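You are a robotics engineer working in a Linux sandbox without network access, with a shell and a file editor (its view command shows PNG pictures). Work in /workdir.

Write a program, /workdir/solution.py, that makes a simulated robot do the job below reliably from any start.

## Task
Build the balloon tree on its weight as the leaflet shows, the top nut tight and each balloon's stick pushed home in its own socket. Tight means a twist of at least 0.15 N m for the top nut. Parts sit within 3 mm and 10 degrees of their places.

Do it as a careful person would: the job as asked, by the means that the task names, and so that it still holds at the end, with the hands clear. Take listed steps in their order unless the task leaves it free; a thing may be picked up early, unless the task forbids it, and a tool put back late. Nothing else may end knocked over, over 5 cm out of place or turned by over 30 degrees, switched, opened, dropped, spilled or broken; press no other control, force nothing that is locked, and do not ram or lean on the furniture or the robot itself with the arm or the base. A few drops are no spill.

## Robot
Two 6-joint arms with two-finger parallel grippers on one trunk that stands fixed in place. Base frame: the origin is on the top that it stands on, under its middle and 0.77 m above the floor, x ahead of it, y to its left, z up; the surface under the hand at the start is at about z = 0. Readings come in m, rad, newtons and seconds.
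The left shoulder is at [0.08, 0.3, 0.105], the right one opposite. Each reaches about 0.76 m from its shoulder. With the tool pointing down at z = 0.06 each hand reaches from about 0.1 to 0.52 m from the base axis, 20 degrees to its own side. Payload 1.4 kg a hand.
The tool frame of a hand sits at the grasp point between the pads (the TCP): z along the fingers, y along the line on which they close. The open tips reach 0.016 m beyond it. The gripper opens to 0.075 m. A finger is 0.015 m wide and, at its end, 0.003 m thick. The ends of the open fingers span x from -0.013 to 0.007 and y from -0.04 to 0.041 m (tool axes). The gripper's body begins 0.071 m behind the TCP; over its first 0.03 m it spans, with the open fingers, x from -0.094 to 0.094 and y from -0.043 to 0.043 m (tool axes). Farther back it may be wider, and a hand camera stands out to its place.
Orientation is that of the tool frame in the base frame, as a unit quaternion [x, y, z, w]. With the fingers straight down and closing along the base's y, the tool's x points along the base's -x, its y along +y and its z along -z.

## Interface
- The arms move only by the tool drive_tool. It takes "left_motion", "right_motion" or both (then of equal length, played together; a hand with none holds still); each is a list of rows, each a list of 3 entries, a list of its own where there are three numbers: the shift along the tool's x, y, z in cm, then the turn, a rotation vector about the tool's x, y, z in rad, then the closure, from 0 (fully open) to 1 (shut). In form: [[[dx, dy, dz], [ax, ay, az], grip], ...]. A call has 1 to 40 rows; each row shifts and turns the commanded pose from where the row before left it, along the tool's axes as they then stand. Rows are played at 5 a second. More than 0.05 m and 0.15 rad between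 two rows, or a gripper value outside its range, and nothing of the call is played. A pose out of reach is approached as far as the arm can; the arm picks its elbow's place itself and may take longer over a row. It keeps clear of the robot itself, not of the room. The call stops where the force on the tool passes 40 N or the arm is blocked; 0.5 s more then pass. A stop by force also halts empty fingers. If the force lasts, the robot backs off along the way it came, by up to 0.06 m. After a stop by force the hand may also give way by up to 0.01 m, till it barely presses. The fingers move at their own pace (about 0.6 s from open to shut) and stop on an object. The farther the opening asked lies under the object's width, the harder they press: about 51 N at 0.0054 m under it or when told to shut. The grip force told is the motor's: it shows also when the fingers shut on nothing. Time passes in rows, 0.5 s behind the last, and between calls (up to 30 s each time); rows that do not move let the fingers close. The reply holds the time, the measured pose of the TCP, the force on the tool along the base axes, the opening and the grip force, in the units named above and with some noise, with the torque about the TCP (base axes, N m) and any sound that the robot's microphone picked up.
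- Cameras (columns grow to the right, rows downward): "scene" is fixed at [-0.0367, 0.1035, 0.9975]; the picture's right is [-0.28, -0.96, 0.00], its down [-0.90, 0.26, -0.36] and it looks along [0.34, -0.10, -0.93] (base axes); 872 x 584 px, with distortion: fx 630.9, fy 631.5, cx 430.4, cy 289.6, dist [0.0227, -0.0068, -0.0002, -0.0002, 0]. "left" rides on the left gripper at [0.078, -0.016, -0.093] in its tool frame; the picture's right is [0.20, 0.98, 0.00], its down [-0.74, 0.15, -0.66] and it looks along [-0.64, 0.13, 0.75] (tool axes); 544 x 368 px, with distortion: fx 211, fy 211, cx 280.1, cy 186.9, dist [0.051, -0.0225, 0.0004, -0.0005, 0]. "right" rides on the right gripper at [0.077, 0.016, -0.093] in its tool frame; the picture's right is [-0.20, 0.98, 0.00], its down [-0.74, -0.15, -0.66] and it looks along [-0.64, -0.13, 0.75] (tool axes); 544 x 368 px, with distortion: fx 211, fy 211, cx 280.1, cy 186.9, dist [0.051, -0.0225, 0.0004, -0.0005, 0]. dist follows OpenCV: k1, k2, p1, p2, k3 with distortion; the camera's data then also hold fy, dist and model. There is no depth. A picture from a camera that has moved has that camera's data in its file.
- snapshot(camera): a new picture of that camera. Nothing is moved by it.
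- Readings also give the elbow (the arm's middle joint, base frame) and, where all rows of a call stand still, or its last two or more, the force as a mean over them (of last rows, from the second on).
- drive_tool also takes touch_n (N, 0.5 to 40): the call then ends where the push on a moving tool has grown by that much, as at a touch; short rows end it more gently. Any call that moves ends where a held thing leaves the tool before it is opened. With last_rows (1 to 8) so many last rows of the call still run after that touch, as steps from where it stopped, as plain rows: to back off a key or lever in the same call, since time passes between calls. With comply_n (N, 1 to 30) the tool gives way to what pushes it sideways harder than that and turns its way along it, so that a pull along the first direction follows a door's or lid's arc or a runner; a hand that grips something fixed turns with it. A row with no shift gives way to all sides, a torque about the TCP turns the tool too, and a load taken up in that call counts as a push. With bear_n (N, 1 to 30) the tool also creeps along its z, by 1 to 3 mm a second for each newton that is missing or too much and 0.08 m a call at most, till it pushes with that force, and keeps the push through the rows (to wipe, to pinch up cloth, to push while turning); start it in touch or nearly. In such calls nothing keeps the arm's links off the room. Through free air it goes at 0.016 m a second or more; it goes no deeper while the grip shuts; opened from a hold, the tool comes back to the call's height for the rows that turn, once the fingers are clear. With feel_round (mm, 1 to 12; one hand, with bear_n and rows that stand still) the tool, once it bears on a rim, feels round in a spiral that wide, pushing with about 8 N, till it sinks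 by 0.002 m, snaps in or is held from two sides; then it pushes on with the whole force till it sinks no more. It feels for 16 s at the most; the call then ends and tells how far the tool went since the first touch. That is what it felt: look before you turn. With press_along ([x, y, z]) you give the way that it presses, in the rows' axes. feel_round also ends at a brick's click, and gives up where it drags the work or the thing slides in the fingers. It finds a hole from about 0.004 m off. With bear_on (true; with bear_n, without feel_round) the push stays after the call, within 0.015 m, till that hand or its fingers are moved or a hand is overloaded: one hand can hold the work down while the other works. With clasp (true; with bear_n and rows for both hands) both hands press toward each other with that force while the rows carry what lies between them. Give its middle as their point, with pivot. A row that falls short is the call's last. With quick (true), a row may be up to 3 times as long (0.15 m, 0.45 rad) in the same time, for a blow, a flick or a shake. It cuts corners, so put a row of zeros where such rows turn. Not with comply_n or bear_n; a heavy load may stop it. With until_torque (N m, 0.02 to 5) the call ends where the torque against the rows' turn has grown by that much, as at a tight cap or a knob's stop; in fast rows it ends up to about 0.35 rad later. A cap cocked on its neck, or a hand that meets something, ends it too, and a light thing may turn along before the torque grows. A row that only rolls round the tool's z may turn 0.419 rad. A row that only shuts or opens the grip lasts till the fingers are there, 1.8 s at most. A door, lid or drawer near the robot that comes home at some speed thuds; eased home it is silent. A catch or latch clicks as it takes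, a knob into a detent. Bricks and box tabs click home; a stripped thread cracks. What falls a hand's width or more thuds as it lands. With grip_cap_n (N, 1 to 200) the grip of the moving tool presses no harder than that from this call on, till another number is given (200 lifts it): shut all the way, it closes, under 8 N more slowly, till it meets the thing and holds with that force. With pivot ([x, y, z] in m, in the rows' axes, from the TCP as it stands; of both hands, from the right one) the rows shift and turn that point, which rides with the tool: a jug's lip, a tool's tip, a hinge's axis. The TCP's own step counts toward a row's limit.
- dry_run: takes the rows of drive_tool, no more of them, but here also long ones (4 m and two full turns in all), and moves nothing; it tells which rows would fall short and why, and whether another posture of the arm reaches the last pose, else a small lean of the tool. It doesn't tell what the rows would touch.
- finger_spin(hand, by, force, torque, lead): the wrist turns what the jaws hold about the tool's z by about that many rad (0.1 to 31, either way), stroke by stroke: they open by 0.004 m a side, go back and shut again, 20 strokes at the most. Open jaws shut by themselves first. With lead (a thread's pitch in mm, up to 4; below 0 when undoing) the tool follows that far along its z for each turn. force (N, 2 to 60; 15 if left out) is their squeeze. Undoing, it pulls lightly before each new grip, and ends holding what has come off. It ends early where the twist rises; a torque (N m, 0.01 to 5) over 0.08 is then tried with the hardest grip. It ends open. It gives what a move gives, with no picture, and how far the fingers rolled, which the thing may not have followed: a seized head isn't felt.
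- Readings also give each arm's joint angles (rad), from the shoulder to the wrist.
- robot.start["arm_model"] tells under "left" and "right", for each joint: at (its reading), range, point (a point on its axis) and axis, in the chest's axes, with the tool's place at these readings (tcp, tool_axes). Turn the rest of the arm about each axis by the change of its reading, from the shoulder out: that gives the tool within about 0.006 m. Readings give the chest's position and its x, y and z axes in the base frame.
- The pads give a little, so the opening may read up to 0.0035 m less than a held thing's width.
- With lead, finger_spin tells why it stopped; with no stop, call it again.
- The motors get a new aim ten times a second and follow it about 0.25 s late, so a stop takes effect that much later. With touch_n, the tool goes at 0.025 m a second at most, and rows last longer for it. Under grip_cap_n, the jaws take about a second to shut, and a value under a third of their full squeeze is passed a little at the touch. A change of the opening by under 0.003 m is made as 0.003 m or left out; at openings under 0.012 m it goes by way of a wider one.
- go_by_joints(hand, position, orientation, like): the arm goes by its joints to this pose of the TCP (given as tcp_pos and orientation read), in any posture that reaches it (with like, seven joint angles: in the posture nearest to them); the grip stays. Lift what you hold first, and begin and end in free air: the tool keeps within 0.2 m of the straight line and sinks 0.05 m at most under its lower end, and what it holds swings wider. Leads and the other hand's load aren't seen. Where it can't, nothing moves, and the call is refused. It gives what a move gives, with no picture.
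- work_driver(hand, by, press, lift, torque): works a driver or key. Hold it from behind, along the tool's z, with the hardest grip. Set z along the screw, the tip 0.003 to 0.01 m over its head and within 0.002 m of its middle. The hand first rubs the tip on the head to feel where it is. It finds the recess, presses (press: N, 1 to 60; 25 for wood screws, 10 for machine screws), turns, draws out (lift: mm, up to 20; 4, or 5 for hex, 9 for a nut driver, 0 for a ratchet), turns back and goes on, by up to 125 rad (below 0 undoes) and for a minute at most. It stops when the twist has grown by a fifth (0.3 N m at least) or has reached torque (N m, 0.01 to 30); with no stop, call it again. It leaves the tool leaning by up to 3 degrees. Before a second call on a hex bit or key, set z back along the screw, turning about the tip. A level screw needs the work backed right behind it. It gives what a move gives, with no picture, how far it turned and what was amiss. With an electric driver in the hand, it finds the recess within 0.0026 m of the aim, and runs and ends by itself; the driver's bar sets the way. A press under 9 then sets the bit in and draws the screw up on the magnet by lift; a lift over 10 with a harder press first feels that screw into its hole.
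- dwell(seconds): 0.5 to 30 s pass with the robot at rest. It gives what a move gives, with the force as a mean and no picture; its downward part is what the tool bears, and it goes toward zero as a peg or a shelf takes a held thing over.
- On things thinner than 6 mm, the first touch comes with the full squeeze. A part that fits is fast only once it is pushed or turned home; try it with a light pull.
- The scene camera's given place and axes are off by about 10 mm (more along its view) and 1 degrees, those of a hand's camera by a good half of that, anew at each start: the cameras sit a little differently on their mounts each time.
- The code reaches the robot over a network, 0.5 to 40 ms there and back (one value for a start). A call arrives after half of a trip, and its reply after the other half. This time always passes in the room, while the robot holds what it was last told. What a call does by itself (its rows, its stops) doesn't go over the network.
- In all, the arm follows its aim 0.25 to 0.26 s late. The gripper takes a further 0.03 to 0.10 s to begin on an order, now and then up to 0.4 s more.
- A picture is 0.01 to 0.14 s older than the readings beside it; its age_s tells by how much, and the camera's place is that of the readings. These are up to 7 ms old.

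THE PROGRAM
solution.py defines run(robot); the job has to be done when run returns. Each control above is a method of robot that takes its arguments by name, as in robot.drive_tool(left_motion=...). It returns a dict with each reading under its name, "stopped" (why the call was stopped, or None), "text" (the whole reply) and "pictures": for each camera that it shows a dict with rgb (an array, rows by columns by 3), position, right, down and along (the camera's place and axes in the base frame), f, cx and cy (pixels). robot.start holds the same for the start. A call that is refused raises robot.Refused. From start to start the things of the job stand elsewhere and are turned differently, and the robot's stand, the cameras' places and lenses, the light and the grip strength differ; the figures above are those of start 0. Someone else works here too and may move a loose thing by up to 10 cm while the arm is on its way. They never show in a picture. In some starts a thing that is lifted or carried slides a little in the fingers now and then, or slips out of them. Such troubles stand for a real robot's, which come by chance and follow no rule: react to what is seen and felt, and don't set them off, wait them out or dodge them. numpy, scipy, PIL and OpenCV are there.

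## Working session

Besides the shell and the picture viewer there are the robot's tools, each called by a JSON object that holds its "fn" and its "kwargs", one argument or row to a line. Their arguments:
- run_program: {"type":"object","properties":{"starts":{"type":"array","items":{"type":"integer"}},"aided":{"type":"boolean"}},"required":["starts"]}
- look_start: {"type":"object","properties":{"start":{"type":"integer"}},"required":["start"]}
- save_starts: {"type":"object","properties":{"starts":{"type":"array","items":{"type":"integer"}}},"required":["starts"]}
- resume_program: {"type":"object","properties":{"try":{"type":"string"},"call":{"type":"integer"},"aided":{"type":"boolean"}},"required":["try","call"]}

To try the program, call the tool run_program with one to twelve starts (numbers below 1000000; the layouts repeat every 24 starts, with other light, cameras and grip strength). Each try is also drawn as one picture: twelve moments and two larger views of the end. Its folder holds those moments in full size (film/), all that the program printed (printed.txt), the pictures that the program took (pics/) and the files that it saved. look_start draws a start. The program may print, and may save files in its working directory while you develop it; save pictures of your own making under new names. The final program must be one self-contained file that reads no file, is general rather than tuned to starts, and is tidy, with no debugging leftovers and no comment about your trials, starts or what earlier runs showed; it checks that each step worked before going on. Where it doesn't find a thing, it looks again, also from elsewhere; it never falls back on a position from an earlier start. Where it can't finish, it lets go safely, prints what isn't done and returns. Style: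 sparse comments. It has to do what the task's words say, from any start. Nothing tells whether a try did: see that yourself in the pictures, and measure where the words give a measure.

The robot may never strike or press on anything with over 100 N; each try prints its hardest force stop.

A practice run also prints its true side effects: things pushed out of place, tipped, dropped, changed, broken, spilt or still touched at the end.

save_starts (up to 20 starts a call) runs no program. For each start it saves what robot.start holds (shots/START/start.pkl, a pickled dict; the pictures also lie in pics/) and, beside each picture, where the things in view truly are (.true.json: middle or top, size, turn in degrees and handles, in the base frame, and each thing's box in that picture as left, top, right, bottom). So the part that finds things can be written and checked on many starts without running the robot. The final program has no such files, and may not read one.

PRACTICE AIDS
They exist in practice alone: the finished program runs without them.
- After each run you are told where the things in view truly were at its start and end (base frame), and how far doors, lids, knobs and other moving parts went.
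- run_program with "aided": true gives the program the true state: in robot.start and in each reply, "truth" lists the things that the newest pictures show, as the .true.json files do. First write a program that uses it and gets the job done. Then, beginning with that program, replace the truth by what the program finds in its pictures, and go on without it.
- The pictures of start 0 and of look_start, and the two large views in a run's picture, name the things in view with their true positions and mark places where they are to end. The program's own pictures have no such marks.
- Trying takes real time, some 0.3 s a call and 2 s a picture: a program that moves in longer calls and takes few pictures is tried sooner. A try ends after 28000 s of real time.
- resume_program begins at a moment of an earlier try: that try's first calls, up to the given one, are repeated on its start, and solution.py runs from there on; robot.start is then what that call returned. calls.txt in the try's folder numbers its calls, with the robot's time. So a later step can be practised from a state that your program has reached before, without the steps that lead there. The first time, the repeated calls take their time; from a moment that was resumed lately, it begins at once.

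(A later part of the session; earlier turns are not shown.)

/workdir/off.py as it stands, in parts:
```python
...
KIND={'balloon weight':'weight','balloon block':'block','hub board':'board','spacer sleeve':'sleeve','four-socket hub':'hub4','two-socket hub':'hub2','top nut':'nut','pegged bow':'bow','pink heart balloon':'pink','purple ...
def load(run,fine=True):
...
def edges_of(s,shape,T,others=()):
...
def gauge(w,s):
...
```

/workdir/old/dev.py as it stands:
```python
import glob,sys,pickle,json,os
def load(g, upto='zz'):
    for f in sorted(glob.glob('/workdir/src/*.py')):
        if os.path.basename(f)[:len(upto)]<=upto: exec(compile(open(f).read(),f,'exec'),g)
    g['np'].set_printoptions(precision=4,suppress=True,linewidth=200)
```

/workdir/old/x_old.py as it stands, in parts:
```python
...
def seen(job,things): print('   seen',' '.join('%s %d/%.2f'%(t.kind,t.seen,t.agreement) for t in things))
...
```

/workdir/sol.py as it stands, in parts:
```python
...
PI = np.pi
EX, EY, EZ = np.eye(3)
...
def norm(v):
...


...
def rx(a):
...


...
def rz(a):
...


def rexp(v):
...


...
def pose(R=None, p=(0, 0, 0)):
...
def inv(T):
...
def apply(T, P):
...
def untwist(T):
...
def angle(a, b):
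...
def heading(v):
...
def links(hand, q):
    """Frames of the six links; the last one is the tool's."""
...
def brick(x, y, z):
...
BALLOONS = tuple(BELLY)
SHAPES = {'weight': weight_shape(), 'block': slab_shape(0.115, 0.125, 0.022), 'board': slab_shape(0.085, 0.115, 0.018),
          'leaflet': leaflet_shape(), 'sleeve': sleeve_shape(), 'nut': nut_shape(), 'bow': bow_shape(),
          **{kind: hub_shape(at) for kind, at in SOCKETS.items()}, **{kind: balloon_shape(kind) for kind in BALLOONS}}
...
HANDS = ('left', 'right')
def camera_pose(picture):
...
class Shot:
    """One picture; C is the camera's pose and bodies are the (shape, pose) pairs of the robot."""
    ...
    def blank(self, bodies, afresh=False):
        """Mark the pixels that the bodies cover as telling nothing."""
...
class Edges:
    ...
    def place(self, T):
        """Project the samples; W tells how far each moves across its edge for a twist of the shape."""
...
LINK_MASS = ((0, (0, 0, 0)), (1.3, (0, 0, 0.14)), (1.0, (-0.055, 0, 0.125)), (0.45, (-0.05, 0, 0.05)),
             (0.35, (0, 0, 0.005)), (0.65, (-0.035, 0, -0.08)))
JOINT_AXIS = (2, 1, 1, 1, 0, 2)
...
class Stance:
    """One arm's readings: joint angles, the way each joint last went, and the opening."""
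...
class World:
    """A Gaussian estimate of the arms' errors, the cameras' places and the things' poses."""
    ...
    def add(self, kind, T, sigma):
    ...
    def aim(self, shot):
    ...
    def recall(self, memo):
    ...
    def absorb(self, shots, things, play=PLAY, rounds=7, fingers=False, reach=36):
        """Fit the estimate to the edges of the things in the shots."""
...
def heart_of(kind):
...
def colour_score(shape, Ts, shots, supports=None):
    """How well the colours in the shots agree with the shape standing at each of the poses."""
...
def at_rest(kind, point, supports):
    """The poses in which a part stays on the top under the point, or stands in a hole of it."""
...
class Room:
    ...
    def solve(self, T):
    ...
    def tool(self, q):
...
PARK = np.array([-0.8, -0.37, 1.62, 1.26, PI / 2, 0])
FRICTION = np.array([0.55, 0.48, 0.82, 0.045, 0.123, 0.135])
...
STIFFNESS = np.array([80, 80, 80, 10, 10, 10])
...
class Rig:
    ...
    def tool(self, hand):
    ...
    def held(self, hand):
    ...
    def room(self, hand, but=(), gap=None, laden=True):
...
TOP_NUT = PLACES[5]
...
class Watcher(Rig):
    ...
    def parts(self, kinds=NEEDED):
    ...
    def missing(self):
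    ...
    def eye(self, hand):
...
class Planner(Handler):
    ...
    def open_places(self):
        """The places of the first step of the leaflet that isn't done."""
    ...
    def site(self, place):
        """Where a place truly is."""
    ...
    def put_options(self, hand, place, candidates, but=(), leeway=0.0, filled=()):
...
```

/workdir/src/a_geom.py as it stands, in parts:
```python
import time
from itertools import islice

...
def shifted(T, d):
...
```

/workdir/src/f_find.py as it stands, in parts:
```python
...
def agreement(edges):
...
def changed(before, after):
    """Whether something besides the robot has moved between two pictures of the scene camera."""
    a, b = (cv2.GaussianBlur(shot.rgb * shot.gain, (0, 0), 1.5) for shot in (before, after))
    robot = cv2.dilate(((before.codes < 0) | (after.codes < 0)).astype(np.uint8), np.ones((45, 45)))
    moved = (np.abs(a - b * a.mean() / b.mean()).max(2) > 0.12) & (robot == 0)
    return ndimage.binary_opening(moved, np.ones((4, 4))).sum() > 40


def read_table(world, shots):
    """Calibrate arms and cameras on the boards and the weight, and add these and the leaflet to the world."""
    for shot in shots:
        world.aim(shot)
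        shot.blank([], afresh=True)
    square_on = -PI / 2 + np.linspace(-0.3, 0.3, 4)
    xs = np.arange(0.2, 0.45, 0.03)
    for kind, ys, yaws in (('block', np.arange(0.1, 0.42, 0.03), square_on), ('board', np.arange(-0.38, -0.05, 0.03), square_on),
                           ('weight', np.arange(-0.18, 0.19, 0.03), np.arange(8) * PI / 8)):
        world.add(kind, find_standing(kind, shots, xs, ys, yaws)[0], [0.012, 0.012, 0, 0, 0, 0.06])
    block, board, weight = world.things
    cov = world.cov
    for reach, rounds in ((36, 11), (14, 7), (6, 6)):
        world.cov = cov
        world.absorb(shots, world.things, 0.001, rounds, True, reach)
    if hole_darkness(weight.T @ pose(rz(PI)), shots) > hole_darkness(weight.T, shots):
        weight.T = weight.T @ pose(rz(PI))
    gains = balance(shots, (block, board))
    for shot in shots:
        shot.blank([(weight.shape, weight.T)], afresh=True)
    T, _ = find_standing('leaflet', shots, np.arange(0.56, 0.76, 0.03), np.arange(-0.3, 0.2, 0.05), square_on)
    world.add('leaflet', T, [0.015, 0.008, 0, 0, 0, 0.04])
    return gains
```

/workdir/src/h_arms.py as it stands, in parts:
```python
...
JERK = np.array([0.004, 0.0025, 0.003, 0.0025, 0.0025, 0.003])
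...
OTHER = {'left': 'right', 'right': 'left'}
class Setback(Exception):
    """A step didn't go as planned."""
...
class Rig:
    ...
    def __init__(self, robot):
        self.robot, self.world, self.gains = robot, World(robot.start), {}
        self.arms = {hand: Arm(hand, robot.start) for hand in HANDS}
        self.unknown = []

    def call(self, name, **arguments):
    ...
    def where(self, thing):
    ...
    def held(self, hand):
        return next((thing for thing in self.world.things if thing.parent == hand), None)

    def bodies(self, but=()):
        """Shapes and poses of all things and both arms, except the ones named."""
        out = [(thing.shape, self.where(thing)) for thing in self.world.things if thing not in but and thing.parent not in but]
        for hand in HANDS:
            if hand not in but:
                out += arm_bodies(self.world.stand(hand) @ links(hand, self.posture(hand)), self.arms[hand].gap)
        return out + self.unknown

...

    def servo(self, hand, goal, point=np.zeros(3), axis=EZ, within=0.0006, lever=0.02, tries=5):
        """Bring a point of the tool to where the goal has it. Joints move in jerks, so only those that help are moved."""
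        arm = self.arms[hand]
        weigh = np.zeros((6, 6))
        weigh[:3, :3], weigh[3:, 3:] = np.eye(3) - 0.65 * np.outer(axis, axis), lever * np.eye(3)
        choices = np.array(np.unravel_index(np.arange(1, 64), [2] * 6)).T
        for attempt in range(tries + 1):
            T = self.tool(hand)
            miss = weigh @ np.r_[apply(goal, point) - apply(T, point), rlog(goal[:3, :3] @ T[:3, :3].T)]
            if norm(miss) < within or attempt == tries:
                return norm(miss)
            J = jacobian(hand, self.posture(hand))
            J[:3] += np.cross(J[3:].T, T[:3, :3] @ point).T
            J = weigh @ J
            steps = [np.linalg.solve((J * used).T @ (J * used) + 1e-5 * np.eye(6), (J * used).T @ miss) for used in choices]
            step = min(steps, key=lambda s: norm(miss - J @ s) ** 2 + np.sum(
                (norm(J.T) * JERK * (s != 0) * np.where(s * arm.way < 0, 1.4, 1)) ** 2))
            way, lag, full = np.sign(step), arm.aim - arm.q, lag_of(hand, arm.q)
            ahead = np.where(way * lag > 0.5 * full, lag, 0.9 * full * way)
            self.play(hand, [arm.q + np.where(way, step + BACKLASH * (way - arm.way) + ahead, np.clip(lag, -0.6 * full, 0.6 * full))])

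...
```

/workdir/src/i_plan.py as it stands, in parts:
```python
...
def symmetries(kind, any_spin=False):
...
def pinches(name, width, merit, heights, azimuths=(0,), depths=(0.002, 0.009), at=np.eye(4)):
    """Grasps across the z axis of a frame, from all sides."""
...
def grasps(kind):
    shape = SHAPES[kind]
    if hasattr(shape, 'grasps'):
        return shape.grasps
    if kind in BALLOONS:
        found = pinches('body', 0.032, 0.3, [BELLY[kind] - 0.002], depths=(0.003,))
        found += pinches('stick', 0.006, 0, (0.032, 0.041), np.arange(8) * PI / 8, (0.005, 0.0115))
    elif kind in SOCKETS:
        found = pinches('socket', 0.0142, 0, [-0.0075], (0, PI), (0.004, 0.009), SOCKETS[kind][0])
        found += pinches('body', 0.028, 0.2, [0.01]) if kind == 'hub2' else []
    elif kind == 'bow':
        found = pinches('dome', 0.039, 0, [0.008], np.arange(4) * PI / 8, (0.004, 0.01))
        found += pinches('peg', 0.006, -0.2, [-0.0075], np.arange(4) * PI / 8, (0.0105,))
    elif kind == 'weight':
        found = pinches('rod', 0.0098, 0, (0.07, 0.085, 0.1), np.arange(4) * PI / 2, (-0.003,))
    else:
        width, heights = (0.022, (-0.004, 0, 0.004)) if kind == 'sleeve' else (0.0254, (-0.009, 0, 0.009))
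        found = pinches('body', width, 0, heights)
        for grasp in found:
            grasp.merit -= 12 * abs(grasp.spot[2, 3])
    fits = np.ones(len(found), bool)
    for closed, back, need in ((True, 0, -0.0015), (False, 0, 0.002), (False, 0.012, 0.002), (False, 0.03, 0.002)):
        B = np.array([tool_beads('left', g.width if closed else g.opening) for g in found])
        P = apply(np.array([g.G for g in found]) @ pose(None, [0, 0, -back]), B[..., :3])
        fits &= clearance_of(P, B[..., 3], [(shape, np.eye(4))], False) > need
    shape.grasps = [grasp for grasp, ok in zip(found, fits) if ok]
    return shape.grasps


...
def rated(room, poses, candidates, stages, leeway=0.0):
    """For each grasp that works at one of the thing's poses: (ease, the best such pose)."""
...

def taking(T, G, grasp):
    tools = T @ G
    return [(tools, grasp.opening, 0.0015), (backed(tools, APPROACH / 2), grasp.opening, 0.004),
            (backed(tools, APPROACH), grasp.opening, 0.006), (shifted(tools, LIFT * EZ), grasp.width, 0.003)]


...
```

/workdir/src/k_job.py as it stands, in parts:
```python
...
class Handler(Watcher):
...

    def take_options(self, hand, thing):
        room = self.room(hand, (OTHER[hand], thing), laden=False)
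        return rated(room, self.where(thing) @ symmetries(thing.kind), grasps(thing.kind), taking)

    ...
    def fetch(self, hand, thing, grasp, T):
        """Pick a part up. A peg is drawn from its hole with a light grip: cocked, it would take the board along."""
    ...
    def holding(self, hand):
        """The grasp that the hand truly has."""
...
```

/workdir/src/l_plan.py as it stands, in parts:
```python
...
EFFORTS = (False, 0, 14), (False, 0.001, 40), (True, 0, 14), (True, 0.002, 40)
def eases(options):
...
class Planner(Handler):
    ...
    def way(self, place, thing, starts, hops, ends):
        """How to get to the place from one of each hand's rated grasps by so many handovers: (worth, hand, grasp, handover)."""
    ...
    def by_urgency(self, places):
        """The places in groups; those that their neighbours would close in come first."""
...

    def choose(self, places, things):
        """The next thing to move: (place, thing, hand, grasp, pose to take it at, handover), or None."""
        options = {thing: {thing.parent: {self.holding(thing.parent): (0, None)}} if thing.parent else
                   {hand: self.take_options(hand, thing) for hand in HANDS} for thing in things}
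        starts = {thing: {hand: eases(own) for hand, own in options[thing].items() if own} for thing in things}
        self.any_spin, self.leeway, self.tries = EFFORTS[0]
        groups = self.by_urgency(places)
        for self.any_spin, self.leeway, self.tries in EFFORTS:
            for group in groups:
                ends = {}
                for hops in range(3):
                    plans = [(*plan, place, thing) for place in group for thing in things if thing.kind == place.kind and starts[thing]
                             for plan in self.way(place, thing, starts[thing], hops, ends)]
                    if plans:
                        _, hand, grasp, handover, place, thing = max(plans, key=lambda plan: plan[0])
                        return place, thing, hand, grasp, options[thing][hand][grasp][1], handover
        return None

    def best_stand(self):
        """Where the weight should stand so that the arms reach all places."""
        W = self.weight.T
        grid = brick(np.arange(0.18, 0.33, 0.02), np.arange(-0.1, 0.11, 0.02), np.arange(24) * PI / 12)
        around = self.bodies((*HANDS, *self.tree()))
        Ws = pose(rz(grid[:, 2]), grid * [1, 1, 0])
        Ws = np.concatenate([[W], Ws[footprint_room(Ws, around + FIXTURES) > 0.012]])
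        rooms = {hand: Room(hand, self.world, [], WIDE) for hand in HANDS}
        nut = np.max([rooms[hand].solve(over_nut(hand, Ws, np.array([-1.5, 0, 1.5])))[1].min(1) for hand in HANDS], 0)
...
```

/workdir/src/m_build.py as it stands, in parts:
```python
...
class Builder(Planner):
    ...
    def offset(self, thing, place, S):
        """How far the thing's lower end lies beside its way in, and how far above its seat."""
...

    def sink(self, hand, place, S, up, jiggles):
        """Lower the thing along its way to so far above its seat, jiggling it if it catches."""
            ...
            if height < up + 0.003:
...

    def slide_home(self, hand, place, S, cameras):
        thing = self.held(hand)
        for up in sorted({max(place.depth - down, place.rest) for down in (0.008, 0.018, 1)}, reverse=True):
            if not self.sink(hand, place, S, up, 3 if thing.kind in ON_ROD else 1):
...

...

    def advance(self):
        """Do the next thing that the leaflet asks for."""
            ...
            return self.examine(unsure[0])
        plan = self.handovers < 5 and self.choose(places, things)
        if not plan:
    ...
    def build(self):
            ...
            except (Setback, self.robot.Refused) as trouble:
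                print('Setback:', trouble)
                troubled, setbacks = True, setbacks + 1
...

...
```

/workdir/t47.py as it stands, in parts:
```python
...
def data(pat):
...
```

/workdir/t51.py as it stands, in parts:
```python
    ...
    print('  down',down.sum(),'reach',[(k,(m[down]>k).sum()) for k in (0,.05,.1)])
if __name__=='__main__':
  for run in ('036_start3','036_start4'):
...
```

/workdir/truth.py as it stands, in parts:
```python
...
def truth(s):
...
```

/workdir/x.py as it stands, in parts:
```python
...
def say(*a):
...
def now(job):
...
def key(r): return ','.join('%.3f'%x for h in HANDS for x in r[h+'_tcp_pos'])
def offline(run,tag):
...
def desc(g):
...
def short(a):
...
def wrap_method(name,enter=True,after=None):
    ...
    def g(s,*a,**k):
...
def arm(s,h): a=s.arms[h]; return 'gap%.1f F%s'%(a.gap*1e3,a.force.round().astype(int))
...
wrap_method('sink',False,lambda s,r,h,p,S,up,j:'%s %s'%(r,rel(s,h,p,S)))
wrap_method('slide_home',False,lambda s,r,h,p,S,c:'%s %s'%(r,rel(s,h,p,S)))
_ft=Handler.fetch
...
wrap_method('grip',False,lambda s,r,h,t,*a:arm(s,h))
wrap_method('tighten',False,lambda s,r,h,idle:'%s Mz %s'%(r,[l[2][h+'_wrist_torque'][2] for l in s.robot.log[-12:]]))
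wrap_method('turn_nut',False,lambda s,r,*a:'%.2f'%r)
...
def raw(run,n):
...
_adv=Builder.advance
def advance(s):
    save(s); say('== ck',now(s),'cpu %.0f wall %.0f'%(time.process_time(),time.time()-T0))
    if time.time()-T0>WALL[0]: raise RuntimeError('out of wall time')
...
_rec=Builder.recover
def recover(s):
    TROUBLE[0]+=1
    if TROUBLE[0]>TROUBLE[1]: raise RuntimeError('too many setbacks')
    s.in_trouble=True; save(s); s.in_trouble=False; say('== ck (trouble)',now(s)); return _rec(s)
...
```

```bash
cd /workdir && cat > t52.py <<'E'
from t47 import *
import sol
D=data('runs/036_*'); keys=list(D)
rows=[(k,key[1],m['q'],S,m['aims'][-1]-m['q']) for k,key in enumerate(keys) for m,S in D[key] if 'line_up' not in m['by'][-3:] or 1]
Q=np.array([r[2] for r in rows]); S=np.array([r[3] for r in rows]); L=np.array([r[4] for r in rows]); K=np.array([r[0] for r in rows])
F=links('right',Q); ax=[F[j][:,:3,JOINT_AXIS[j]] for j in range(6)]; pts=[F[min(j,4)][:,:3,3] for j in range(6)]
def tau(masses):
    T=np.zeros((len(Q),6))
    for i,(m,c) in enumerate(masses):
        P=apply(F[i],np.array([c]))[:,0]
        for j in range(i+1): T[:,j]+=np.sum(np.cross(P-pts[j],[0,0,-9.81*m])*ax[j],1)
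    return T
def model(x):
    M=list(LINK_MASS); M[3]=(0.45,(x[0],0,x[1])); M[5]=(x[2],(x[3],0,x[4])); M[4]=(0.35,(x[5],0,0.005))
    T=tau(M); return S*(x[6:12]+x[12:18]*np.abs(T))/STIFFNESS+x[18:24]*T/STIFFNESS,T
x0=np.r_[-.05,.05,.65,-.035,-.08,0,FRICTION,[.12]*6,[0]*6]; sig=np.r_[.05,.05,.3,.05,.05,.05,[1]*6,[.1]*6,[.05]*6]
def res(x): return np.r_[((L-model(x)[0])/.004)[S!=0],(x-x0)/sig]
r=optimize.least_squares(res,x0,loss='soft_l1'); x=r.x
np.set_printoptions(precision=3)
print(x[:6],'\nF',x[6:12],'\nk',x[12:18],'\nb',x[18:])
for xx in (x0,x):
    e=(L-model(xx)[0])*S*1e3; print([ (round(np.median(e[S[:,j]!=0,j]),1),round(1.48*np.median(np.abs(e[S[:,j]!=0,j])),1)) for j in range(6)])
print(np.array([[np.median(e[(S[:,j]!=0)&(K==k),j]) for k in range(len(keys))] for j in range(6)]).round(1))
E
python t52.py | sed 's/np.float64//g'
```

```text
[-0.1    0.068  0.724 -0.035 -0.088 -0.033] 
F [0.447 0.43  0.563 0.095 0.114 0.14 ] 
k [0.12  0.148 0.13  0.048 0.171 0.109] 
b [-0.    -0.028 -0.009 -0.026 -0.045 -0.001]
[((-0.9), (4.5)), ((1.3), (4.2)), ((-1.9), (4.9)), ((2.0), (6.6)), ((0.5), (4.0)), ((0.6), (5.4))]
[((0.3), (4.6)), ((0.2), (3.5)), ((0.1), (4.8)), ((0.1), (5.3)), ((-0.0), (3.8)), ((0.1), (5.3))]
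[[-1.8  0.   2.4  2.9 -0.7 -1.  -1.3  0.9 -1.4  0.9 -1.4  1.8]
 [ 0.9 -0.1  1.6  0.6 -1.9 -0.1 -1.7  0.7 -1.4 -1.3 -0.7  0.9]
 [ 2.1 -0.2  1.9  1.4 -0.4  0.5 -2.6 -1.1  0.7 -1.2 -0.4  2.1]
 [-1.6 -0.  -4.   1.6  1.3  0.2 -1.7  3.  -1.6  1.8 -2.1 -0.7]
 [ 2.3 -2.5  0.1 -0.7 -1.9  1.   3.5  2.   0.8 -0.3 -0.5 -0.9]
 [-2.2 -2.9 -1.7 -1.4 -0.7  1.   0.4  0.5  3.5 -1.5  1.5  1.2]]
```

```bash
cd /workdir && cat truth.py | head -20; python - <<'E'
from x import *
from truth import truth
np.set_printoptions(precision=2,suppress=True,linewidth=220)
for s in (0,2,3,4,9):
    run='036_start%d'%s; ck=sorted(glob.glob('runs/%s/ck0*.pkl'%run))[0][-10:-4]; j=offline(run,ck)
    for t in j.parts():
        if t.T[2,2]<.9:
            tr=min((x for x in truth(s) if KIND.get(x['name'])==t.kind),key=lambda x:norm(np.array(x['centre'])-apply(t.T,t.shape.middle)))
            print(s,t.kind,'z head %.0f tilt %.0f xz %.2f'%(np.degrees(heading(t.T[:3,2])),np.degrees(angle(t.T[:3,2],EZ)),t.T[2,0]),tr['yaw'],tr.get('tilt'),((np.array(tr['centre'])-apply(t.T,t.shape.middle))*1e3).round())
E
```

```text
import json,pickle
def truth(s):
    T={}
    for c in ['scene','left','right']:
        for t in json.load(open(f'/workdir/shots/{s}/pics/000_{c}.true.json'))['things']:
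            T[(t['name'],tuple(t['centre']))]=t
    return [T[k] for k in sorted(T)]
0 teal z head -137 tilt 83 xz 0.22 135.0 83 [ 6. -1. -1.]
0 bow z head -174 tilt 130 xz 0.58 -58.0 129 [ 6. -2. -1.]
0 nut z head -179 tilt 89 xz 0.00 -88.0 90 [ 6. -1. -0.]
0 sleeve z head -97 tilt 91 xz 0.00 -8.0 90 [ 5. -1.  0.]
2 star z head -83 tilt 81 xz 0.01 -173.0 82 [-1.  2. -0.]
2 nut z head -108 tilt 90 xz -0.00 -107.0 90 [-0.  0.  0.]
3 star z head 56 tilt 101 xz 0.16 145.0 100 [-4.  2. -0.]
3 nut z head -5 tilt 90 xz -0.01 -5.0 90 [-0.  1. -0.]
4 teal z head -134 tilt 99 xz 0.08 -45.0 98 [ 4. -0. -1.]
4 star z head 111 tilt 80 xz 0.02 -159.0 82 [ 4. -2. -3.]
4 nut z head -107 tilt 129 xz -0.06 -87.0 128 [ 5. -1. -0.]
9 purple z head -111 tilt 84 xz -0.18 -22.0 83 [ 4. -1. -1.]
9 teal z head 6 tilt 83 xz -0.04 96.0 83 [ 2. -1. -1.]
9 teal z head 164 tilt 83 xz 0.22 76.0 83 [ 5. -2. -1.]
9 star z head 178 tilt 81 xz 0.03 88.0 81 [ 5. -1. -1.]
9 nut z head 150 tilt 90 xz -0.01 -22.0 90 [ 5. -1. -0.]
```

```bash
cd /workdir && cat >> t52.py <<'E'
sig[:6]=1e-6; sig[18:]=1e-6
r=optimize.least_squares(res,x0,loss='soft_l1',x_scale=sig); x=r.x; print('F',x[6:12],'\nk',x[12:18])
e=(L-model(x)[0])*S*1e3; print([ (round(np.median(e[S[:,j]!=0,j]),1),round(1.48*np.median(np.abs(e[S[:,j]!=0,j])),1)) for j in range(6)])
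E
python t52.py | tail -3| sed 's/np.float64//g'; grep -n "lag_of\|FRICTION\|JERK" src/*.py | cut -c1-150
```

```text
F [0.447 0.532 0.659 0.103 0.111 0.141] 
k [0.12  0.133 0.123 0.067 0.211 0.112]
[((0.3), (4.6)), ((-0.0), (3.8)), ((-0.1), (4.6)), ((-0.1), (6.1)), ((0.0), (4.0)), ((0.1), (5.3))]
src/h_arms.py:7:FRICTION = np.array([0.55, 0.48, 0.82, 0.045, 0.123, 0.135])
src/h_arms.py:8:JERK = np.array([0.004, 0.0025, 0.003, 0.0025, 0.0025, 0.003])
src/h_arms.py:29:def lag_of(hand, q, effort=0):
src/h_arms.py:31:    return (FRICTION + 0.12 * np.abs(effort - gravity_torque(hand, q))) / STIFFNESS
src/h_arms.py:150:            ahead = lag_of(hand, q, effort) * way + effort * (1 / STIFFNESS + np.r_[0, FLEX])
src/h_arms.py:207:                (norm(J.T) * JERK * (s != 0) * np.where(s * arm.way < 0, 1.4, 1)) ** 2))
src/h_arms.py:208:            way, lag, full = np.sign(step), arm.aim - arm.q, lag_of(hand, arm.q)
```

```bash
cd /workdir && python - <<'E'
import re
def sub(f,a,b):
    s=open('src/'+f).read(); assert s.count(a)==1,(f,a,s.count(a)); open('src/'+f,'w').write(s.replace(a,b))
sub('h_arms.py','FRICTION = np.array([0.55, 0.48, 0.82, 0.045, 0.123, 0.135])\nJERK = np.array([0.004, 0.0025, 0.003, 0.0025, 0.0025, 0.003])','FRICTION = np.array([0.48, 0.54, 0.67, 0.1, 0.112, 0.14])\nLOAD_FRICTION = np.array([0.12, 0.133, 0.123, 0.07, 0.2, 0.12])\nJERK = np.array([0.004, 0.0025, 0.003, 0.0035, 0.0025, 0.003])')
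sub('h_arms.py','FRICTION + 0.12 * np.abs','FRICTION + LOAD_FRICTION * np.abs')
sub('h_arms.py','within=0.0006, lever=0.02, tries=5):','within=0.0006, lever=0.02, tries=5, along=0.35):')
sub('h_arms.py','np.eye(3) - 0.65 * np.outer(axis, axis), lever','np.eye(3) - (1 - along) * np.outer(axis, axis), lever')
sub('h_arms.py','''            J = weigh @ J
''','''            jerk = JERK * np.hypot(norm(J[:3].T - 0.65 * np.outer(axis @ J[:3], axis)), lever)
            J = weigh @ J
''')
sub('h_arms.py','''(norm(J.T) * JERK * (s != 0)''','''(jerk * (s != 0)''')
sub('h_arms.py','''ahead = np.where(way * lag > 0.5 * full, lag, 0.9 * full * way)''','''ahead = way * np.where(way * lag > 0.5 * full, np.minimum(way * lag, full + 0.007), 0.9 * full)''')
sub('f_find.py','''def read_table(world, shots):
    """Calibrate arms and cameras on the boards and the weight, and add these and the leaflet to the world."""''','''def place_scene_camera(world, shot):
    """The fixed camera may see few edges, and many false ones: its fit is begun from several aims."""
    memo, fits, turns = world.memo(), [], np.linspace(-0.04, 0.04, 7)
    for turn in brick(turns, turns, [0]):
        world.recall(memo)
        world.mount['scene'] = world.mount['scene'] @ pose(rexp(turn))
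        fits.append((agreement(world.absorb([shot], world.things, reach=12).values()), world.memo()))
    world.recall(max(fits, key=lambda fit: fit[0])[1])
    world.aim(shot)


def read_table(world, shots):
    """Calibrate arms and cameras on the boards and the weight, and add these and the leaflet; the first shot is the scene's."""''')
sub('f_find.py','''        world.absorb(shots, world.things, 0.001, rounds, True, reach)
''','''        world.absorb(shots[1:], world.things, 0.001, rounds, True, reach)
    place_scene_camera(world, shots[0])
''')
E
cat > t53.py <<'E'
from x import *
np.set_printoptions(precision=1,suppress=True,linewidth=220)
from off import gauge
def survey_shots(run):
    f=sorted([x.split('_')[-1][:-4] for x in glob.glob('runs/%s/raw_*.pkl'%run)],key=lambda s:int(s[:-1]))
    n=int(sorted(glob.glob('runs/%s/ck0*.pkl'%run))[0][-8:-4]); f=[x for x in f if int(x[:-1])<=n][-22:-1]
    shots=[raw(run,x) for x in f]
    for x in shots: x.gain=np.float32([1,1,1])/255
    return shots
if __name__=='__main__':
  for run in sys.argv[1:]:
    s=int(run.split('start')[1]); st=pickle.load(open('shots/%d/start.pkl'%s,'rb')); shots=survey_shots(run)
    w=World(st); t0=time.process_time(); read_table(w,shots); C0=camera_pose(st['pictures']['scene'])
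    ag=[agreement(e for t in w.things[:3] for x in X for e in edges_of(x,t.shape,t.T,[(o.shape,o.T) for o in w.things if o is not t])) for X in (shots[:1],shots[1:])]
    print(run,(untwist(inv(C0)@w.mount['scene'])*U),'agree %.2f %.2f'%tuple(ag),gauge(w,s)[2],'cpu %.0f'%(time.process_time()-t0))
E
sed -i 's/^from off import gauge/from off import gauge,edges_of/' t53.py; python t53.py 036_start{0,2,3,4,5,9}
```

```text
036_start0 [ 1.9 -3.6 -6.4  0.8  0.3  0.2] agree 25.09 180.21 gauge 0.0° res 0.3 wyaw -0 | cpu 6
036_start2 [ 1.2 -6.2  6.8 -0.4 -0.4 -0.3] agree 23.56 128.47 gauge -0.0° res 0.2 wyaw -0 | cpu 6
036_start3 [ -7.1   6.  -28.2   0.2   0.5  -0.7] agree 20.80 139.20 gauge 0.1° res 0.2 wyaw -0 | cpu 6
036_start4 [ 5.7  3.5 -8.9 -0.1 -0.7 -0.7] agree 22.24 178.43 gauge -0.0° res 0.3 wyaw 0 | cpu 6
036_start5 [-5.5 -3.4 24.5 -0.  -0.  -0.5] agree 23.58 197.33 gauge 0.2° res 0.5 wyaw -0 | cpu 6
036_start9 [-4.  -6.7 -2.9  0.8  0.5 -0.6] agree 14.19 144.82 gauge -0.3° res 0.0 wyaw 0 | cpu 6
```

```bash
cd /workdir && cat > ed.py <<'E'
def sub(f,a,b):
    s=open('/workdir/src/'+f).read(); assert s.count(a)==1,(f,a,s.count(a)); open('/workdir/src/'+f,'w').write(s.replace(a,b))
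def between(f,a,b,new):
    s=open('/workdir/src/'+f).read(); assert s.count(a)==1,(f,a,s.count(a)); i=s.index(a); j=s.index(b,i+1) if b else len(s); open('/workdir/src/'+f,'w').write(s[:i]+new+s[j:])
E
python - <<'E'
from ed import *
sub('m_build.py','''    def sink(self''','''    def feel_in(self, hand, place, S):
        """Enter the place's mouth in short steps, each aimed anew; on the rim they feel round with a light push."""
        thing, seat = self.held(hand), self.site(place) @ S
        tip, stalls, before = apply(thing.T, [0, 0, thing.shape.corners[:, 2].min()]), 0, 1
        for _ in range(16):
            beside, height = self.offset(thing, place, S)
            if beside > 0.004 or height < max(place.depth - 0.005, place.rest + 0.0012):
                return beside < 0.004
            low = height < place.depth
            stalls += low and height > before - 0.001
            aside = rz(2.4 * stalls) @ EX * 0.0005 * np.sqrt(max(stalls - 1, 0))
            goal = seat @ pose(None, aside + EZ * (height - 0.003 * (low or beside < 0.0009)))
            self.servo(hand, goal @ inv(thing.T), tip, seat[:3, 2], 0, 0.016, 1, 1)
            before = height
        return False

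    def sink(self''')
sub('m_build.py','''        for up in sorted({max(place.depth - down, place.rest) for down in (0.008, 0.018, 1)}, reverse=True):''','''        if not self.feel_in(hand, place, S):
            return False
        for up in sorted({max(place.depth - down, place.rest) for down in (0.018, 1)}, reverse=True):''')
E
python - <<'E'
s=open('/workdir/x.py').read()
s=s.replace("wrap_method('slide_home'","""_fi=Builder.feel_in
def feel_in(s,h,p,S):
    tr=[]; _o=s.offset
    def off(t,p,S):
        D=inv(s.site(p)@S)@s.where(t); b=apply(D,[0,0,t.shape.corners[:,2].min()]); tr.append('%.1f,%.1f,%.1f'%(b[0]*1e3,b[1]*1e3,(D[2,3]-p.depth)*1e3)); return _o(t,p,S)
    s.offset=off
    try: r=_fi(s,h,p,S)
    finally: del s.offset
    say('feel_in',r,' '.join(tr),arm(s,h),now(s)); return r
Builder.feel_in=feel_in
wrap_method('slide_home'""")
open('/workdir/x.py','w').write(s)
E
cat > sim.py <<'E'
"""Kinematic dry run of the whole plan on a layout's true poses."""
from x import *
import x
from truth import truth
def poses(s):
    fn='/workdir/shots/%d/poses.pkl'%s
    if os.path.exists(fn): return pickle.load(open(fn,'rb'))
    st=pickle.load(open('/workdir/shots/%d/start.pkl'%s,'rb')); shots=[Shot(c,p,None) for c,p in st['pictures'].items()]
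    for x in shots: x.blank([])
    out=[]; seen=[]
    for t in sum([truth(k) for k in (s,s+24) if k<40],[]):
        k=KIND.get(t['name']) or ('leaflet' if 'leaflet' in t['name'] else None); c=np.array(t['centre'])
        if not k or any(k==a and norm(c-b)<.02 for a,b in seen): continue
        seen.append((k,c)); y,tl=np.radians([t['yaw'],t.get('tilt') or 0]); sh=SHAPES[k]
        if k in('weight','block','board','leaflet'): out.append((k,pose(rz(y),c*[1,1,0]))); continue
        Rs=[rz(y)] if tl<.2 else [rz(y+a)@rx(tl) for a in ((0,PI) if k in BALLOONS else (0,PI/2,PI,-PI/2))]
        Ts=np.array([pose(R,c-R@sh.middle) for R in Rs]); G=brick(*[np.linspace(-.02,.02,7)]*2,[0])
        out.append((k,Ts[np.argmax([colour_score(sh,pose(None,G)@T,shots).max() for T in Ts])]))
    out.sort(key=lambda o:(['block','board','weight','leaflet']+[o[0]]).index(o[0])); pickle.dump(out,open(fn,'wb')); return out
class Fake:
    Refused=KeyError
    def __init__(s,st): s.start,s.n,s.log,s.truth=st,0,[],None
class Eye: pass
class Sim(Builder):
    def __init__(s,n,seed=0):
        super().__init__(Fake(pickle.load(open('/workdir/shots/%d/start.pkl'%n,'rb')))); r=np.random.default_rng(n+100*seed)
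        for h in HANDS: s.world.error[h][:6]=r.normal(size=6)*.022; s.arms[h].q=s.arms[h].aim=PARK
        for k,T in poses(n): s.world.add(k,T,np.zeros(6)).sure=True
        if not s.parts(['leaflet']): s.world.add('leaflet',pose(rz(-PI/2),[.64,-.06,0]),np.zeros(6))
        s.block,s.board,s.weight,s.leaflet=[s.parts([k])[0] for k in('block','board','weight','leaflet')]; s.hops=0; s.ev=[]
    def play(s,h,aims,**o): s.robot.n+=1; return {'stopped':None,h+'_wrist_torque':[0,0,0]}
    def follow(s,h,path,force=None,**o):
        a=s.arms[h]; q=np.array(path[-1]); a.q=a.aim=q-Stance(h,q,a.way,0).terms@s.world.error[h]; return s.play(h,[])
    def servo(s,h,goal,*a,**k): s.follow(h,[s.room(h).solve(goal)[0]])
    def set_gap(s,h,gap,**o):
        s.arms[h].gap=gap if gap else s.width; return s.arms[h].gap
    def grip(s,h,t,g,*a): s.width=g.width-.001; super().grip(h,t,g,*a)
    def snap(s,c): e=Eye(); e.C=s.tool(c)@s.world.mount[c] if c in HANDS else np.eye(4); return e
    def study(s,shots,things): return []
    def check_load(s,*a): pass
    def relax(s,h): pass
    def locate(s,b): return False
    def take_stock(s): pass
    def run_nut(s,h,t): s.placed[TOP_NUT].T=TOP_NUT.T; return True
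    def hand_over(s,*a): s.ev.append('h'); super().hand_over(*a)
    def set_down(s,h,*a,**k):
        t=s.held(h); s.ev.append('DOWN:'+t.kind); super().set_down(h,*a,**k); p=apply(t.T,heart_of(t.kind)); s.ev.append('z%.0f'%(p[2]*1e3))
        if t.kind in BALLOONS: R=rz(heading(t.T[:3,2])+PI/2)@rx(np.radians(83)); t.T=pose(R,[*(p-R@heart_of(t.kind))[:2],.003])
        else: t.T=max(at_rest(t.kind,p,[]),key=lambda T:T[:3,2]@t.T[:3,2])
    def examine(s,t): t.sure=True
    def put(s,h,p): super().put(h,p); s.ev.append(p.kind[:2]+h[0].upper()+'~'*bool(s.any_spin)+'!'*bool(s.tries>20))
    def advance(s):
        if any(not t.parent for t in s.parts()): s.robot,r=None,s.robot; pickle.dump(s,open('/workdir/simlog/%s.pkl'%s.tag,'wb')); s.robot=r
        return x._adv(s)
    def recover(s):
        s.ev.append('SETBACK'); s.nset=getattr(s,'nset',0)+1
        if s.nset>1: raise RuntimeError('setbacks')
        x._rec(s)
if __name__=='__main__':
    import io,contextlib
    os.makedirs('simlog',exist_ok=True); seed=int(sys.argv[1])
    for n in map(int,sys.argv[2:]):
        LOG[0]=open('simlog/%d_%d.txt'%(n,seed),'w'); t0=time.process_time(); j=Sim(n,seed); j.tag='%d_%d'%(n,seed); miss=j.missing(); out=io.StringIO()
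        try:
            with contextlib.redirect_stdout(out): j.build()
        except RuntimeError: pass
        except Exception: j.ev.append(traceback.format_exc()[-400:])
        print(n,miss or '',short(j.weight.T)[:-4],'%.0f'%np.degrees(heading(j.weight.T[:3,0])),' '.join(j.ev),'|',' / '.join(dict.fromkeys(out.getvalue().replace('Setback: ','').split('\n'))),'cpu%.0f'%(time.process_time()-t0),flush=True)
E
export OMP_NUM_THREADS=1 OPENBLAS_NUM_THREADS=1; time python sim.py 0 3 4
```

```text
3  [280 -20  -165 slL boR huL slR huR nuR puR SETBACK SETBACK | no way was found to bring the star or the right purple heart in /  cpu22
4  [300  60  -0 slL boR huL slR huL nuR puR puL SETBACK SETBACK | no way was found to bring the star in /  cpu23
real	0m45.671s
user	0m45.201s
sys	0m0.384s
```

```bash
cd /workdir && python - <<'E'
from ed import *
sub('i_plan.py','''def taking(T, G, grasp):
    tools = T @ G
    return [(tools, grasp.opening, 0.0015),''','''def taking(T, G, grasp, graze=0.0):
    """The stages of picking a thing up; the fingertips may graze what it lies on."""
    tools = T @ G
    return [(shifted(tools, graze * EZ), grasp.opening, 0.0015),''')
sub('i_plan.py',"(0.032, 0.041), np.arange(8) * PI / 8, (0.005, 0.0115))\n","(0.032, 0.041), np.arange(8) * PI / 8, (0.005, 0.0115))\n        found += pinches('stick', 0.006, -0.2, (0.012, 0.022), np.arange(-1, 2) * PI / 12, (0.0115,))\n")
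sub('k_job.py','''    def take_options(self, hand, thing):
        room = self.room(hand, (OTHER[hand], thing), laden=False)
        return rated(room, self.where(thing) @ symmetries(thing.kind), grasps(thing.kind), taking)''','''    def take_options(self, hand, thing, leeway):
        room = self.room(hand, (OTHER[hand], thing), laden=False)
        return rated(room, self.where(thing) @ symmetries(thing.kind), grasps(thing.kind), partial(taking, graze=2 * leeway), leeway)''')
sub('a_geom.py','from itertools','from functools import partial\nfrom itertools')
sub('h_arms.py','        self.unknown = []\n','        self.unknown, self.ignored = [], []\n')
sub('h_arms.py','if thing not in but and thing.parent not in but]','\n               if thing not in (*but, *self.ignored) and thing.parent not in but]')
sub('h_arms.py','self.world.things \n','self.world.things\n')
between('l_plan.py','    def choose(self','    def best_stand','''    def choose(self, places, things, efforts):
        """The next thing to move: (place, thing, hand, grasp, pose to take it at, handover), or None."""
        self.any_spin, self.leeway, self.tries = EFFORTS[0]
        groups = self.by_urgency(places)
        for self.any_spin, self.leeway, self.tries in efforts:
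            options = {thing: {thing.parent: {self.holding(thing.parent): (0, None)}} if thing.parent else
                       {hand: self.take_options(hand, thing, self.leeway) for hand in HANDS} for thing in things}
            starts = {thing: {hand: eases(own) for hand, own in options[thing].items() if own} for thing in things}
            for group in groups:
                ends = {}
                for hops in range(3):
                    plans = [(*plan, place, thing) for place in group for thing in things if thing.kind == place.kind and starts[thing]
                             for plan in self.way(place, thing, starts[thing], hops, ends)]
                    if plans:
                        _, hand, grasp, handover, place, thing = max(plans, key=lambda plan: plan[0])
                        return place, thing, hand, grasp, options[thing][hand][grasp][1], handover
        return None

    def in_the_way(self, places, things):
        """A loose part that keeps the hands from the things, and how to take it: (part, hand, grasp, pose), or None."""
        middles = np.array([apply(self.where(thing), thing.shape.middle) for thing in things])
        near = sorted((t for t in self.parts() if t.parent is None and t not in things),
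                      key=lambda t: norm(apply(t.T, t.shape.middle) - middles).min())[:5]
        for self.ignored in [[t] for t in near] + [near[:n] for n in range(2, len(near) + 1)]:
            helps, parts, self.ignored = self.choose(places, things, EFFORTS[1:2]), self.ignored, []
            for part in parts[::-1] if helps else []:
                options = [(ease - abs(grasp.G[2, 2]), hand, grasp, T) for hand in HANDS
                           for grasp, (ease, T) in self.take_options(hand, part, 0.001).items()]
                if options:
                    return part, *max(options, key=lambda option: option[0])[1:]
        return None

''')
between('m_build.py','        plan = self.handovers < 5','        place, thing, hand','''        plan = self.handovers < 5 and self.choose(places, things, EFFORTS[:2])
        obstacle = not plan and not held and self.in_the_way(places, things)
        if obstacle:
            return self.set_aside(things, *obstacle)
        plan = plan or self.handovers < 5 and self.choose(places, things, EFFORTS[2:])
        if not plan:
            things[0].sure = False
            raise Setback('no way was found to bring the %s in' % ' or the '.join(place.name for place in places))
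''')
sub('m_build.py','''    def advance(self):''','''    def set_aside(self, wanted, part, hand, grasp, T):
        if not part.sure:
            return self.examine(part)
        self.fetch(hand, part, grasp, T)
        self.set_down(hand, [(WEIGHT_ROOM, pose(None, thing.T[:3, 3] * [1, 1, 0])) for thing in [self.weight, *wanted]])

    def advance(self):''')
E
export OMP_NUM_THREADS=1 OPENBLAS_NUM_THREADS=1; (python sim.py 0 0 1 2 3 4 5 6 7 8 9 10 11 > s1.txt & python sim.py 0 12 13 14 15 16 17 18 19 20 21 22 23 > s2.txt; wait); cat s1.txt s2.txt
```

```text
0  [220  20  15 slL h SETBACK SETBACK | no free way for the right arm /  cpu16
1  [260  40  15 slR h boL huR slL huR nuR puL h h stL SETBACK SETBACK | no free way for the left arm /  cpu33
2  [220 -20  -30 slL boR huR slR huL h nuL h puL stL DOWN:pink z32 h h puL piR teL h h piR SETBACK SETBACK | no way was found to bring the right teal balloon in /  cpu54
3  [280 -20  -165 slL boR huL slR huR nuR puR h puR h stR teR piL h teR h h piL |  cpu44
4  [280  60  -15 slL boR huR slL huL nuR puL SETBACK SETBACK | no free way for the left arm /  cpu35
5  [300  80  -15 slR boR huR slL huL nuL puL h stR SETBACK SETBACK | no way was found to bring the right purple heart in /  cpu21
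6  [260 -20  -15 slL boR huR slL huR nuL h stR h puR h h puL teL piR h piR SETBACK DOWN:teal z18 h h teL | no way was found to bring the right teal balloon in /  cpu51
7  [200 -20  -30 slL boR huR h slL huL h nuL h puL DOWN:pink z31 h h puL SETBACK SETBACK | no way was found to bring the star in /  cpu33
8  [260 -20  -15 slL boR huR slR huR nuR puR h puR stL piR h teL h piR h teL |  cpu38
9  [280 -80  -15 slR boR huR slR huR nuR puL h h puR h stR h piR piR teL SETBACK DOWN:teal z18 h h teL | no way was found to bring the right teal balloon in /  cpu50
10  [220 -20  -15 slL boR huR slR huL nuR h puL h h stL h h puL h piR piR teL SETBACK SETBACK | no way was found to bring the right teal balloon in /  cpu45
11  [260 -80  -15 slR boR huR h slL huR nuL puR h puR stL h piR teL piR h teL |  cpu35
12  [300 -60  0 slL boR huL slR huR nuR puL h puR h stR piR teL h piR h teL |  cpu32
13  [260 -20  -30 h slL boR huR slR h huL h h nuR puL h puR stL~ piR teL h piR h teL |  cpu45
14  [200 -20  150 slL boR huR slR huL nuL h puL DOWN:pink z31 h h puL h h stL h teR piL h piL h h teR |  cpu41
15  [280 -40  -30 slL boR huR slR huR h nuL h puL DOWN:pink z31 h h stL h h puL piR teL h h piR h h teL |  cpu49
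16 {'teal': 1} [260 -60  165 slR boR huL slR huR nuL stL h puR h puL h teR piL piL SETBACK SETBACK | the left teal balloon cannot be found /  cpu26
17  [200 -20  -30 slL boR huR slR SETBACK SETBACK | no way was found to bring the two-socket hub in /  cpu14
18  [260 -20  -165 slR boR huR slL huR nuR puL DOWN:pink z34 h h puL h h stL h teR piL h piL h h teR |  cpu49
19  [220 -40  150 slR boR huR DOWN:teal z18 slR huL nuR h puL h puR h h stL teR piL h h teR SETBACK DOWN:pink z30 h h piL | no way was found to bring the right pink heart in /  cpu56
20  [240 -20  -15 slL boR huR slR huR nuR puR h puR h h stL piR h teL h teL h piR |  cpu38
21  [300  60  -30 slR boR huL slR h huL h nuL puL h stR h puR h h teL h piR h piR h h teL |  cpu50
22  [280 -40  0 slL h h boR huL slR huR h nuL h puL DOWN:pink z30 h h puL DOWN:pink z39 DOWN:teal z38 h stL h h piR h teL h teL h h piR |  cpu49
23  [260 -40  -30 slL h boL huR slR huR h nuL puL h puR h h stL piR teL h teL h piR |  cpu42
```

```bash
cd /workdir && for n in 0 1 4; do grep -v '^==' simlog/${n}_0.txt | tail -7 | cut -c1-150; echo; done; grep -v '^==' simlog/6_0.txt | tail -22 | head -14 | cut -c1-170
```

```text
choose (<bow>) (bow) ((False 0 14) (False 0.001 40)) -> (<bow> bow left held/a0/z0 None None) #38 t0 
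put left <bow> #38 t0
  !! no free way for the right arm (in put) #40 t0
recover  #40 t0
choose (<bow>) (bow) ((False 0 14) (False 0.001 40)) -> (<bow> bow left held/a0/z0 None None) #40 t0 
put left <bow> #40 t0
  !! no free way for the right arm (in put) #41 t0

choose (<left purple heart>) (purple) ((False 0.001 40)) -> None effort #192 t0 
choose (<left purple heart>) (purple) ((False 0.001 40)) -> None effort #192 t0 
choose (<left purple heart>) (purple) ((False 0.001 40)) -> None effort #192 t0 
choose (<left purple heart>) (purple) ((False 0.001 40)) -> None effort #192 t0 
choose (<left purple heart>) (purple) ((True 0 14) (True 0.002 40)) -> (<left purple heart> purple left body/a-11/z106 [334 335   4] (stick/a-59/z41 [
take left purple body/a-11/z106 [334 335   4] 6 #192 t0
  !! no free way for the left arm (in take) #192 t0

choose (<star> <right purple heart>) (star purple) ((False 0 14) (False 0.001 40)) -> (<right purple heart> purple left stick/a-35/z32 [201 225   4] (
take left purple stick/a-35/z32 [201 225   4] 6 #155 t0
  !! no free way for the left arm (in take) #157 t0
recover  #157 t0
choose (<star> <right purple heart>) (star purple) ((False 0 14) (False 0.001 40)) -> (<right purple heart> purple left stick/a-35/z32 [201 225   4] (
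take left purple stick/a-35/z32 [201 225   4] 6 #157 t0
  !! no free way for the left arm (in take) #157 t0

choose (<right teal balloon>) (teal) ((False 0 14) (False 0.001 40)) -> None effort #294 t0 
choose (<right teal balloon>) (teal) ((True 0 14) (True 0.002 40)) -> None spin effort #294 t0 cpu3
recover  #294 t0
  set_down left #294 t0
choose (<right teal balloon>) (teal) ((False 0 14) (False 0.001 40)) -> (<right teal balloon> teal left stick/a84/z41 [230 468   3] (stick/a-168/z32 [ 456 -148  245])) ef
take left teal stick/a84/z41 [230 468   3] 200 #298 t0
  grip left teal stick/a84/z41 [0 0 0] (left) 200 -> gap5.0 F[ 0 -1  0] #302 t0 
fetched block 0/0.00 board 0/0.00
choose (<right teal balloon>) (teal) ((False 0 14) (False 0.001 40)) -> (<right teal balloon> teal left held/a0/z0 None (stick/a-168/z32 [ 429 -127  267])) effort #303 t0
hand_over left stick/a-168/z32 [ 429 -127  267] #303 t0
  grip right teal stick/a-168/z32 [0 0 0] (left right) -> gap5.0 F[ 0  0 -1] #308 t0 
choose (<right teal balloon>) (teal) ((False 0 14) (False 0.001 40)) -> (<right teal balloon> teal right held/a-179/z0 None (body/a59/z103 [446  86 334])) #309 t0 
hand_over right body/a59/z103 [446  86 334] #309 t0
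  grip left teal body/a59/z103 [0 0 0] (left right) -> gap31.0 F[ 0 -1  0] #315 t0 
```

```bash
cd /workdir && cat > t54.py <<'E'
from sim import *
import __main__; __main__.Sim=Sim
def ld(tag):
    j=pickle.load(open('simlog/%s.pkl'%tag,'rb')); j.robot=Fake({}); return j
if __name__=='__main__':
  for tag in sys.argv[1:]:
    j=ld(tag); print(tag,[p.name for p in j.open_places()],[(t.kind,t.parent,short(j.where(t))) for t in j.parts() if t.parent is not j.weight])
    j.any_spin,j.leeway,j.tries=EFFORTS[1]
    for p in j.open_places():
        th=[t for t in j.parts([p.kind]) if t.parent is not j.weight]
        for h in HANDS:
            o=j.put_options(h,p,grasps(p.kind),th); print(' ',p.name,h,len(o),' '.join('%s:%.1f'%(desc(g),e[0]) for g,e in sorted(o.items(),key=lambda x:-x[1][0])[:7]))
        for t in th:
          for h in HANDS:
            o=j.take_options(h,t,.001) if not t.parent else {}
            if o: print('  take',short(t.T),h,len(o),' '.join('%s:%.1f'%(desc(g),e[0]) for g,e in sorted(o.items(),key=lambda x:-x[1][0])[:7]))
E
python t54.py 2_0 10_0 5_0 7_0 17_0; grep -h "best_stand" simlog/{2,10,6,9}_0.txt | cut -c1-170
```

```text
2_0 ['right teal balloon'] [('teal', None, '[199 283   4]')]
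  right teal balloon left 5 body/a59/z103:1.2 body/a48/z103:1.2 body/a72/z103:1.1 body/a84/z103:0.9 stick/a-35/z32:0.2
  right teal balloon right 0 
  take [199 283   4] left 2 stick/a-47/z32:0.4 stick/a-47/z32:0.4
10_0 ['right teal balloon'] [('teal', None, '[178 250   4]')]
  right teal balloon left 6 body/a59/z103:1.2 body/a48/z103:1.2 body/a36/z103:1.2 body/a72/z103:1.1 body/a84/z103:0.8 body/a24/z103:0.7
  right teal balloon right 0 
  take [178 250   4] left 2 stick/a-35/z32:0.3 stick/a-47/z32:0.2
5_0 ['right purple heart'] [('pink', None, '[280 368   4]'), ('pink', None, '[347 226   4]'), ('purple', None, '[174 223   3]'), ('teal', None, '[207 333   4]'), ('teal', None, '[422 254   4]')]
  right purple heart left 5 stick/a72/z41:0.6 stick/a72/z32:0.5 stick/a72/z32:0.5 stick/a84/z41:0.4 stick/a84/z41:0.3
  right purple heart right 15 stick/a72/z41:0.8 stick/a72/z41:0.8 stick/a84/z41:0.7 stick/a72/z32:0.7 stick/a72/z32:0.7 stick/a84/z41:0.7 stick/a59/z32:0.6
7_0 ['star'] [('star', None, '[443 308   3]'), ('pink', None, '[ 465 -522    3]'), ('pink', None, '[357 170   4]'), ('teal', None, '[404 307  33]'), ('teal', None, '[431 200   4]')]
  star left 15 body/a48/z91:1.2 body/a36/z91:1.0 stick/a-59/z41:0.7 stick/a-47/z41:0.6 stick/a-59/z41:0.6 stick/a-47/z41:0.6 stick/a-47/z32:0.6
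  star right 0 
17_0 ['two-socket hub'] [('star', None, '[415 309   3]'), ('pink', None, '[269 309   4]'), ('pink', None, '[342 167   4]'), ('purple', None, '[198 166   4]'), ('purple', None, '[341 275   4]'), ('teal', None, '[198 273   4]'), ('teal', None, '[ 500 -131   11]'), ('nut', None, '[ 285 -224   31]'), ('hub2', None, '[ 217 -329   14]')]
  two-socket hub left 23 body/a36/z10:1.0 body/a24/z10:1.0 body/a48/z10:1.0 body/a24/z10:1.0 body/a36/z10:1.0 body/a48/z10:1.0 socket/a0/z14:0.9
  two-socket hub right 7 body/a-11/z10:0.6 body/a0/z10:0.6 body/a11/z10:0.6 body/a-24/z10:0.5 socket/a48/z14:0.4 socket/a-35/z14:0.3 socket/a-47/z14:0.2
  best_stand  -> [220 -20   0] yaw -30 from [252  28   0] yaw -9, [0.57 0.51 0.84 0.66 0.91 0.9  0.84 0.64 0.88 0.91 0.85 0.61 0.87] #0 t0 cpu7
  best_stand  -> [220 -20   0] yaw -15 from [267 -15   0] yaw -16, [0.51 0.51 0.88 0.69 0.83 0.91 0.66 0.78 0.76 0.91 0.86 0.65 0.9 ] #0 t0 cpu7
  best_stand  -> [260 -20   0] yaw -15 from [283 -25   0] yaw 71, [0.7  0.61 0.87 0.67 0.91 0.89 0.73 0.82 0.84 0.91 0.87 0.8  0.91] #0 t0 cpu7
  best_stand  -> [280 -80   0] yaw -15 from [278 -84   0] yaw -9, [0.66 0.54 0.86 0.61 0.91 0.86 0.84 0.72 0.72 0.91 0.91 0.66 0.91] #0 t0 cpu7
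```

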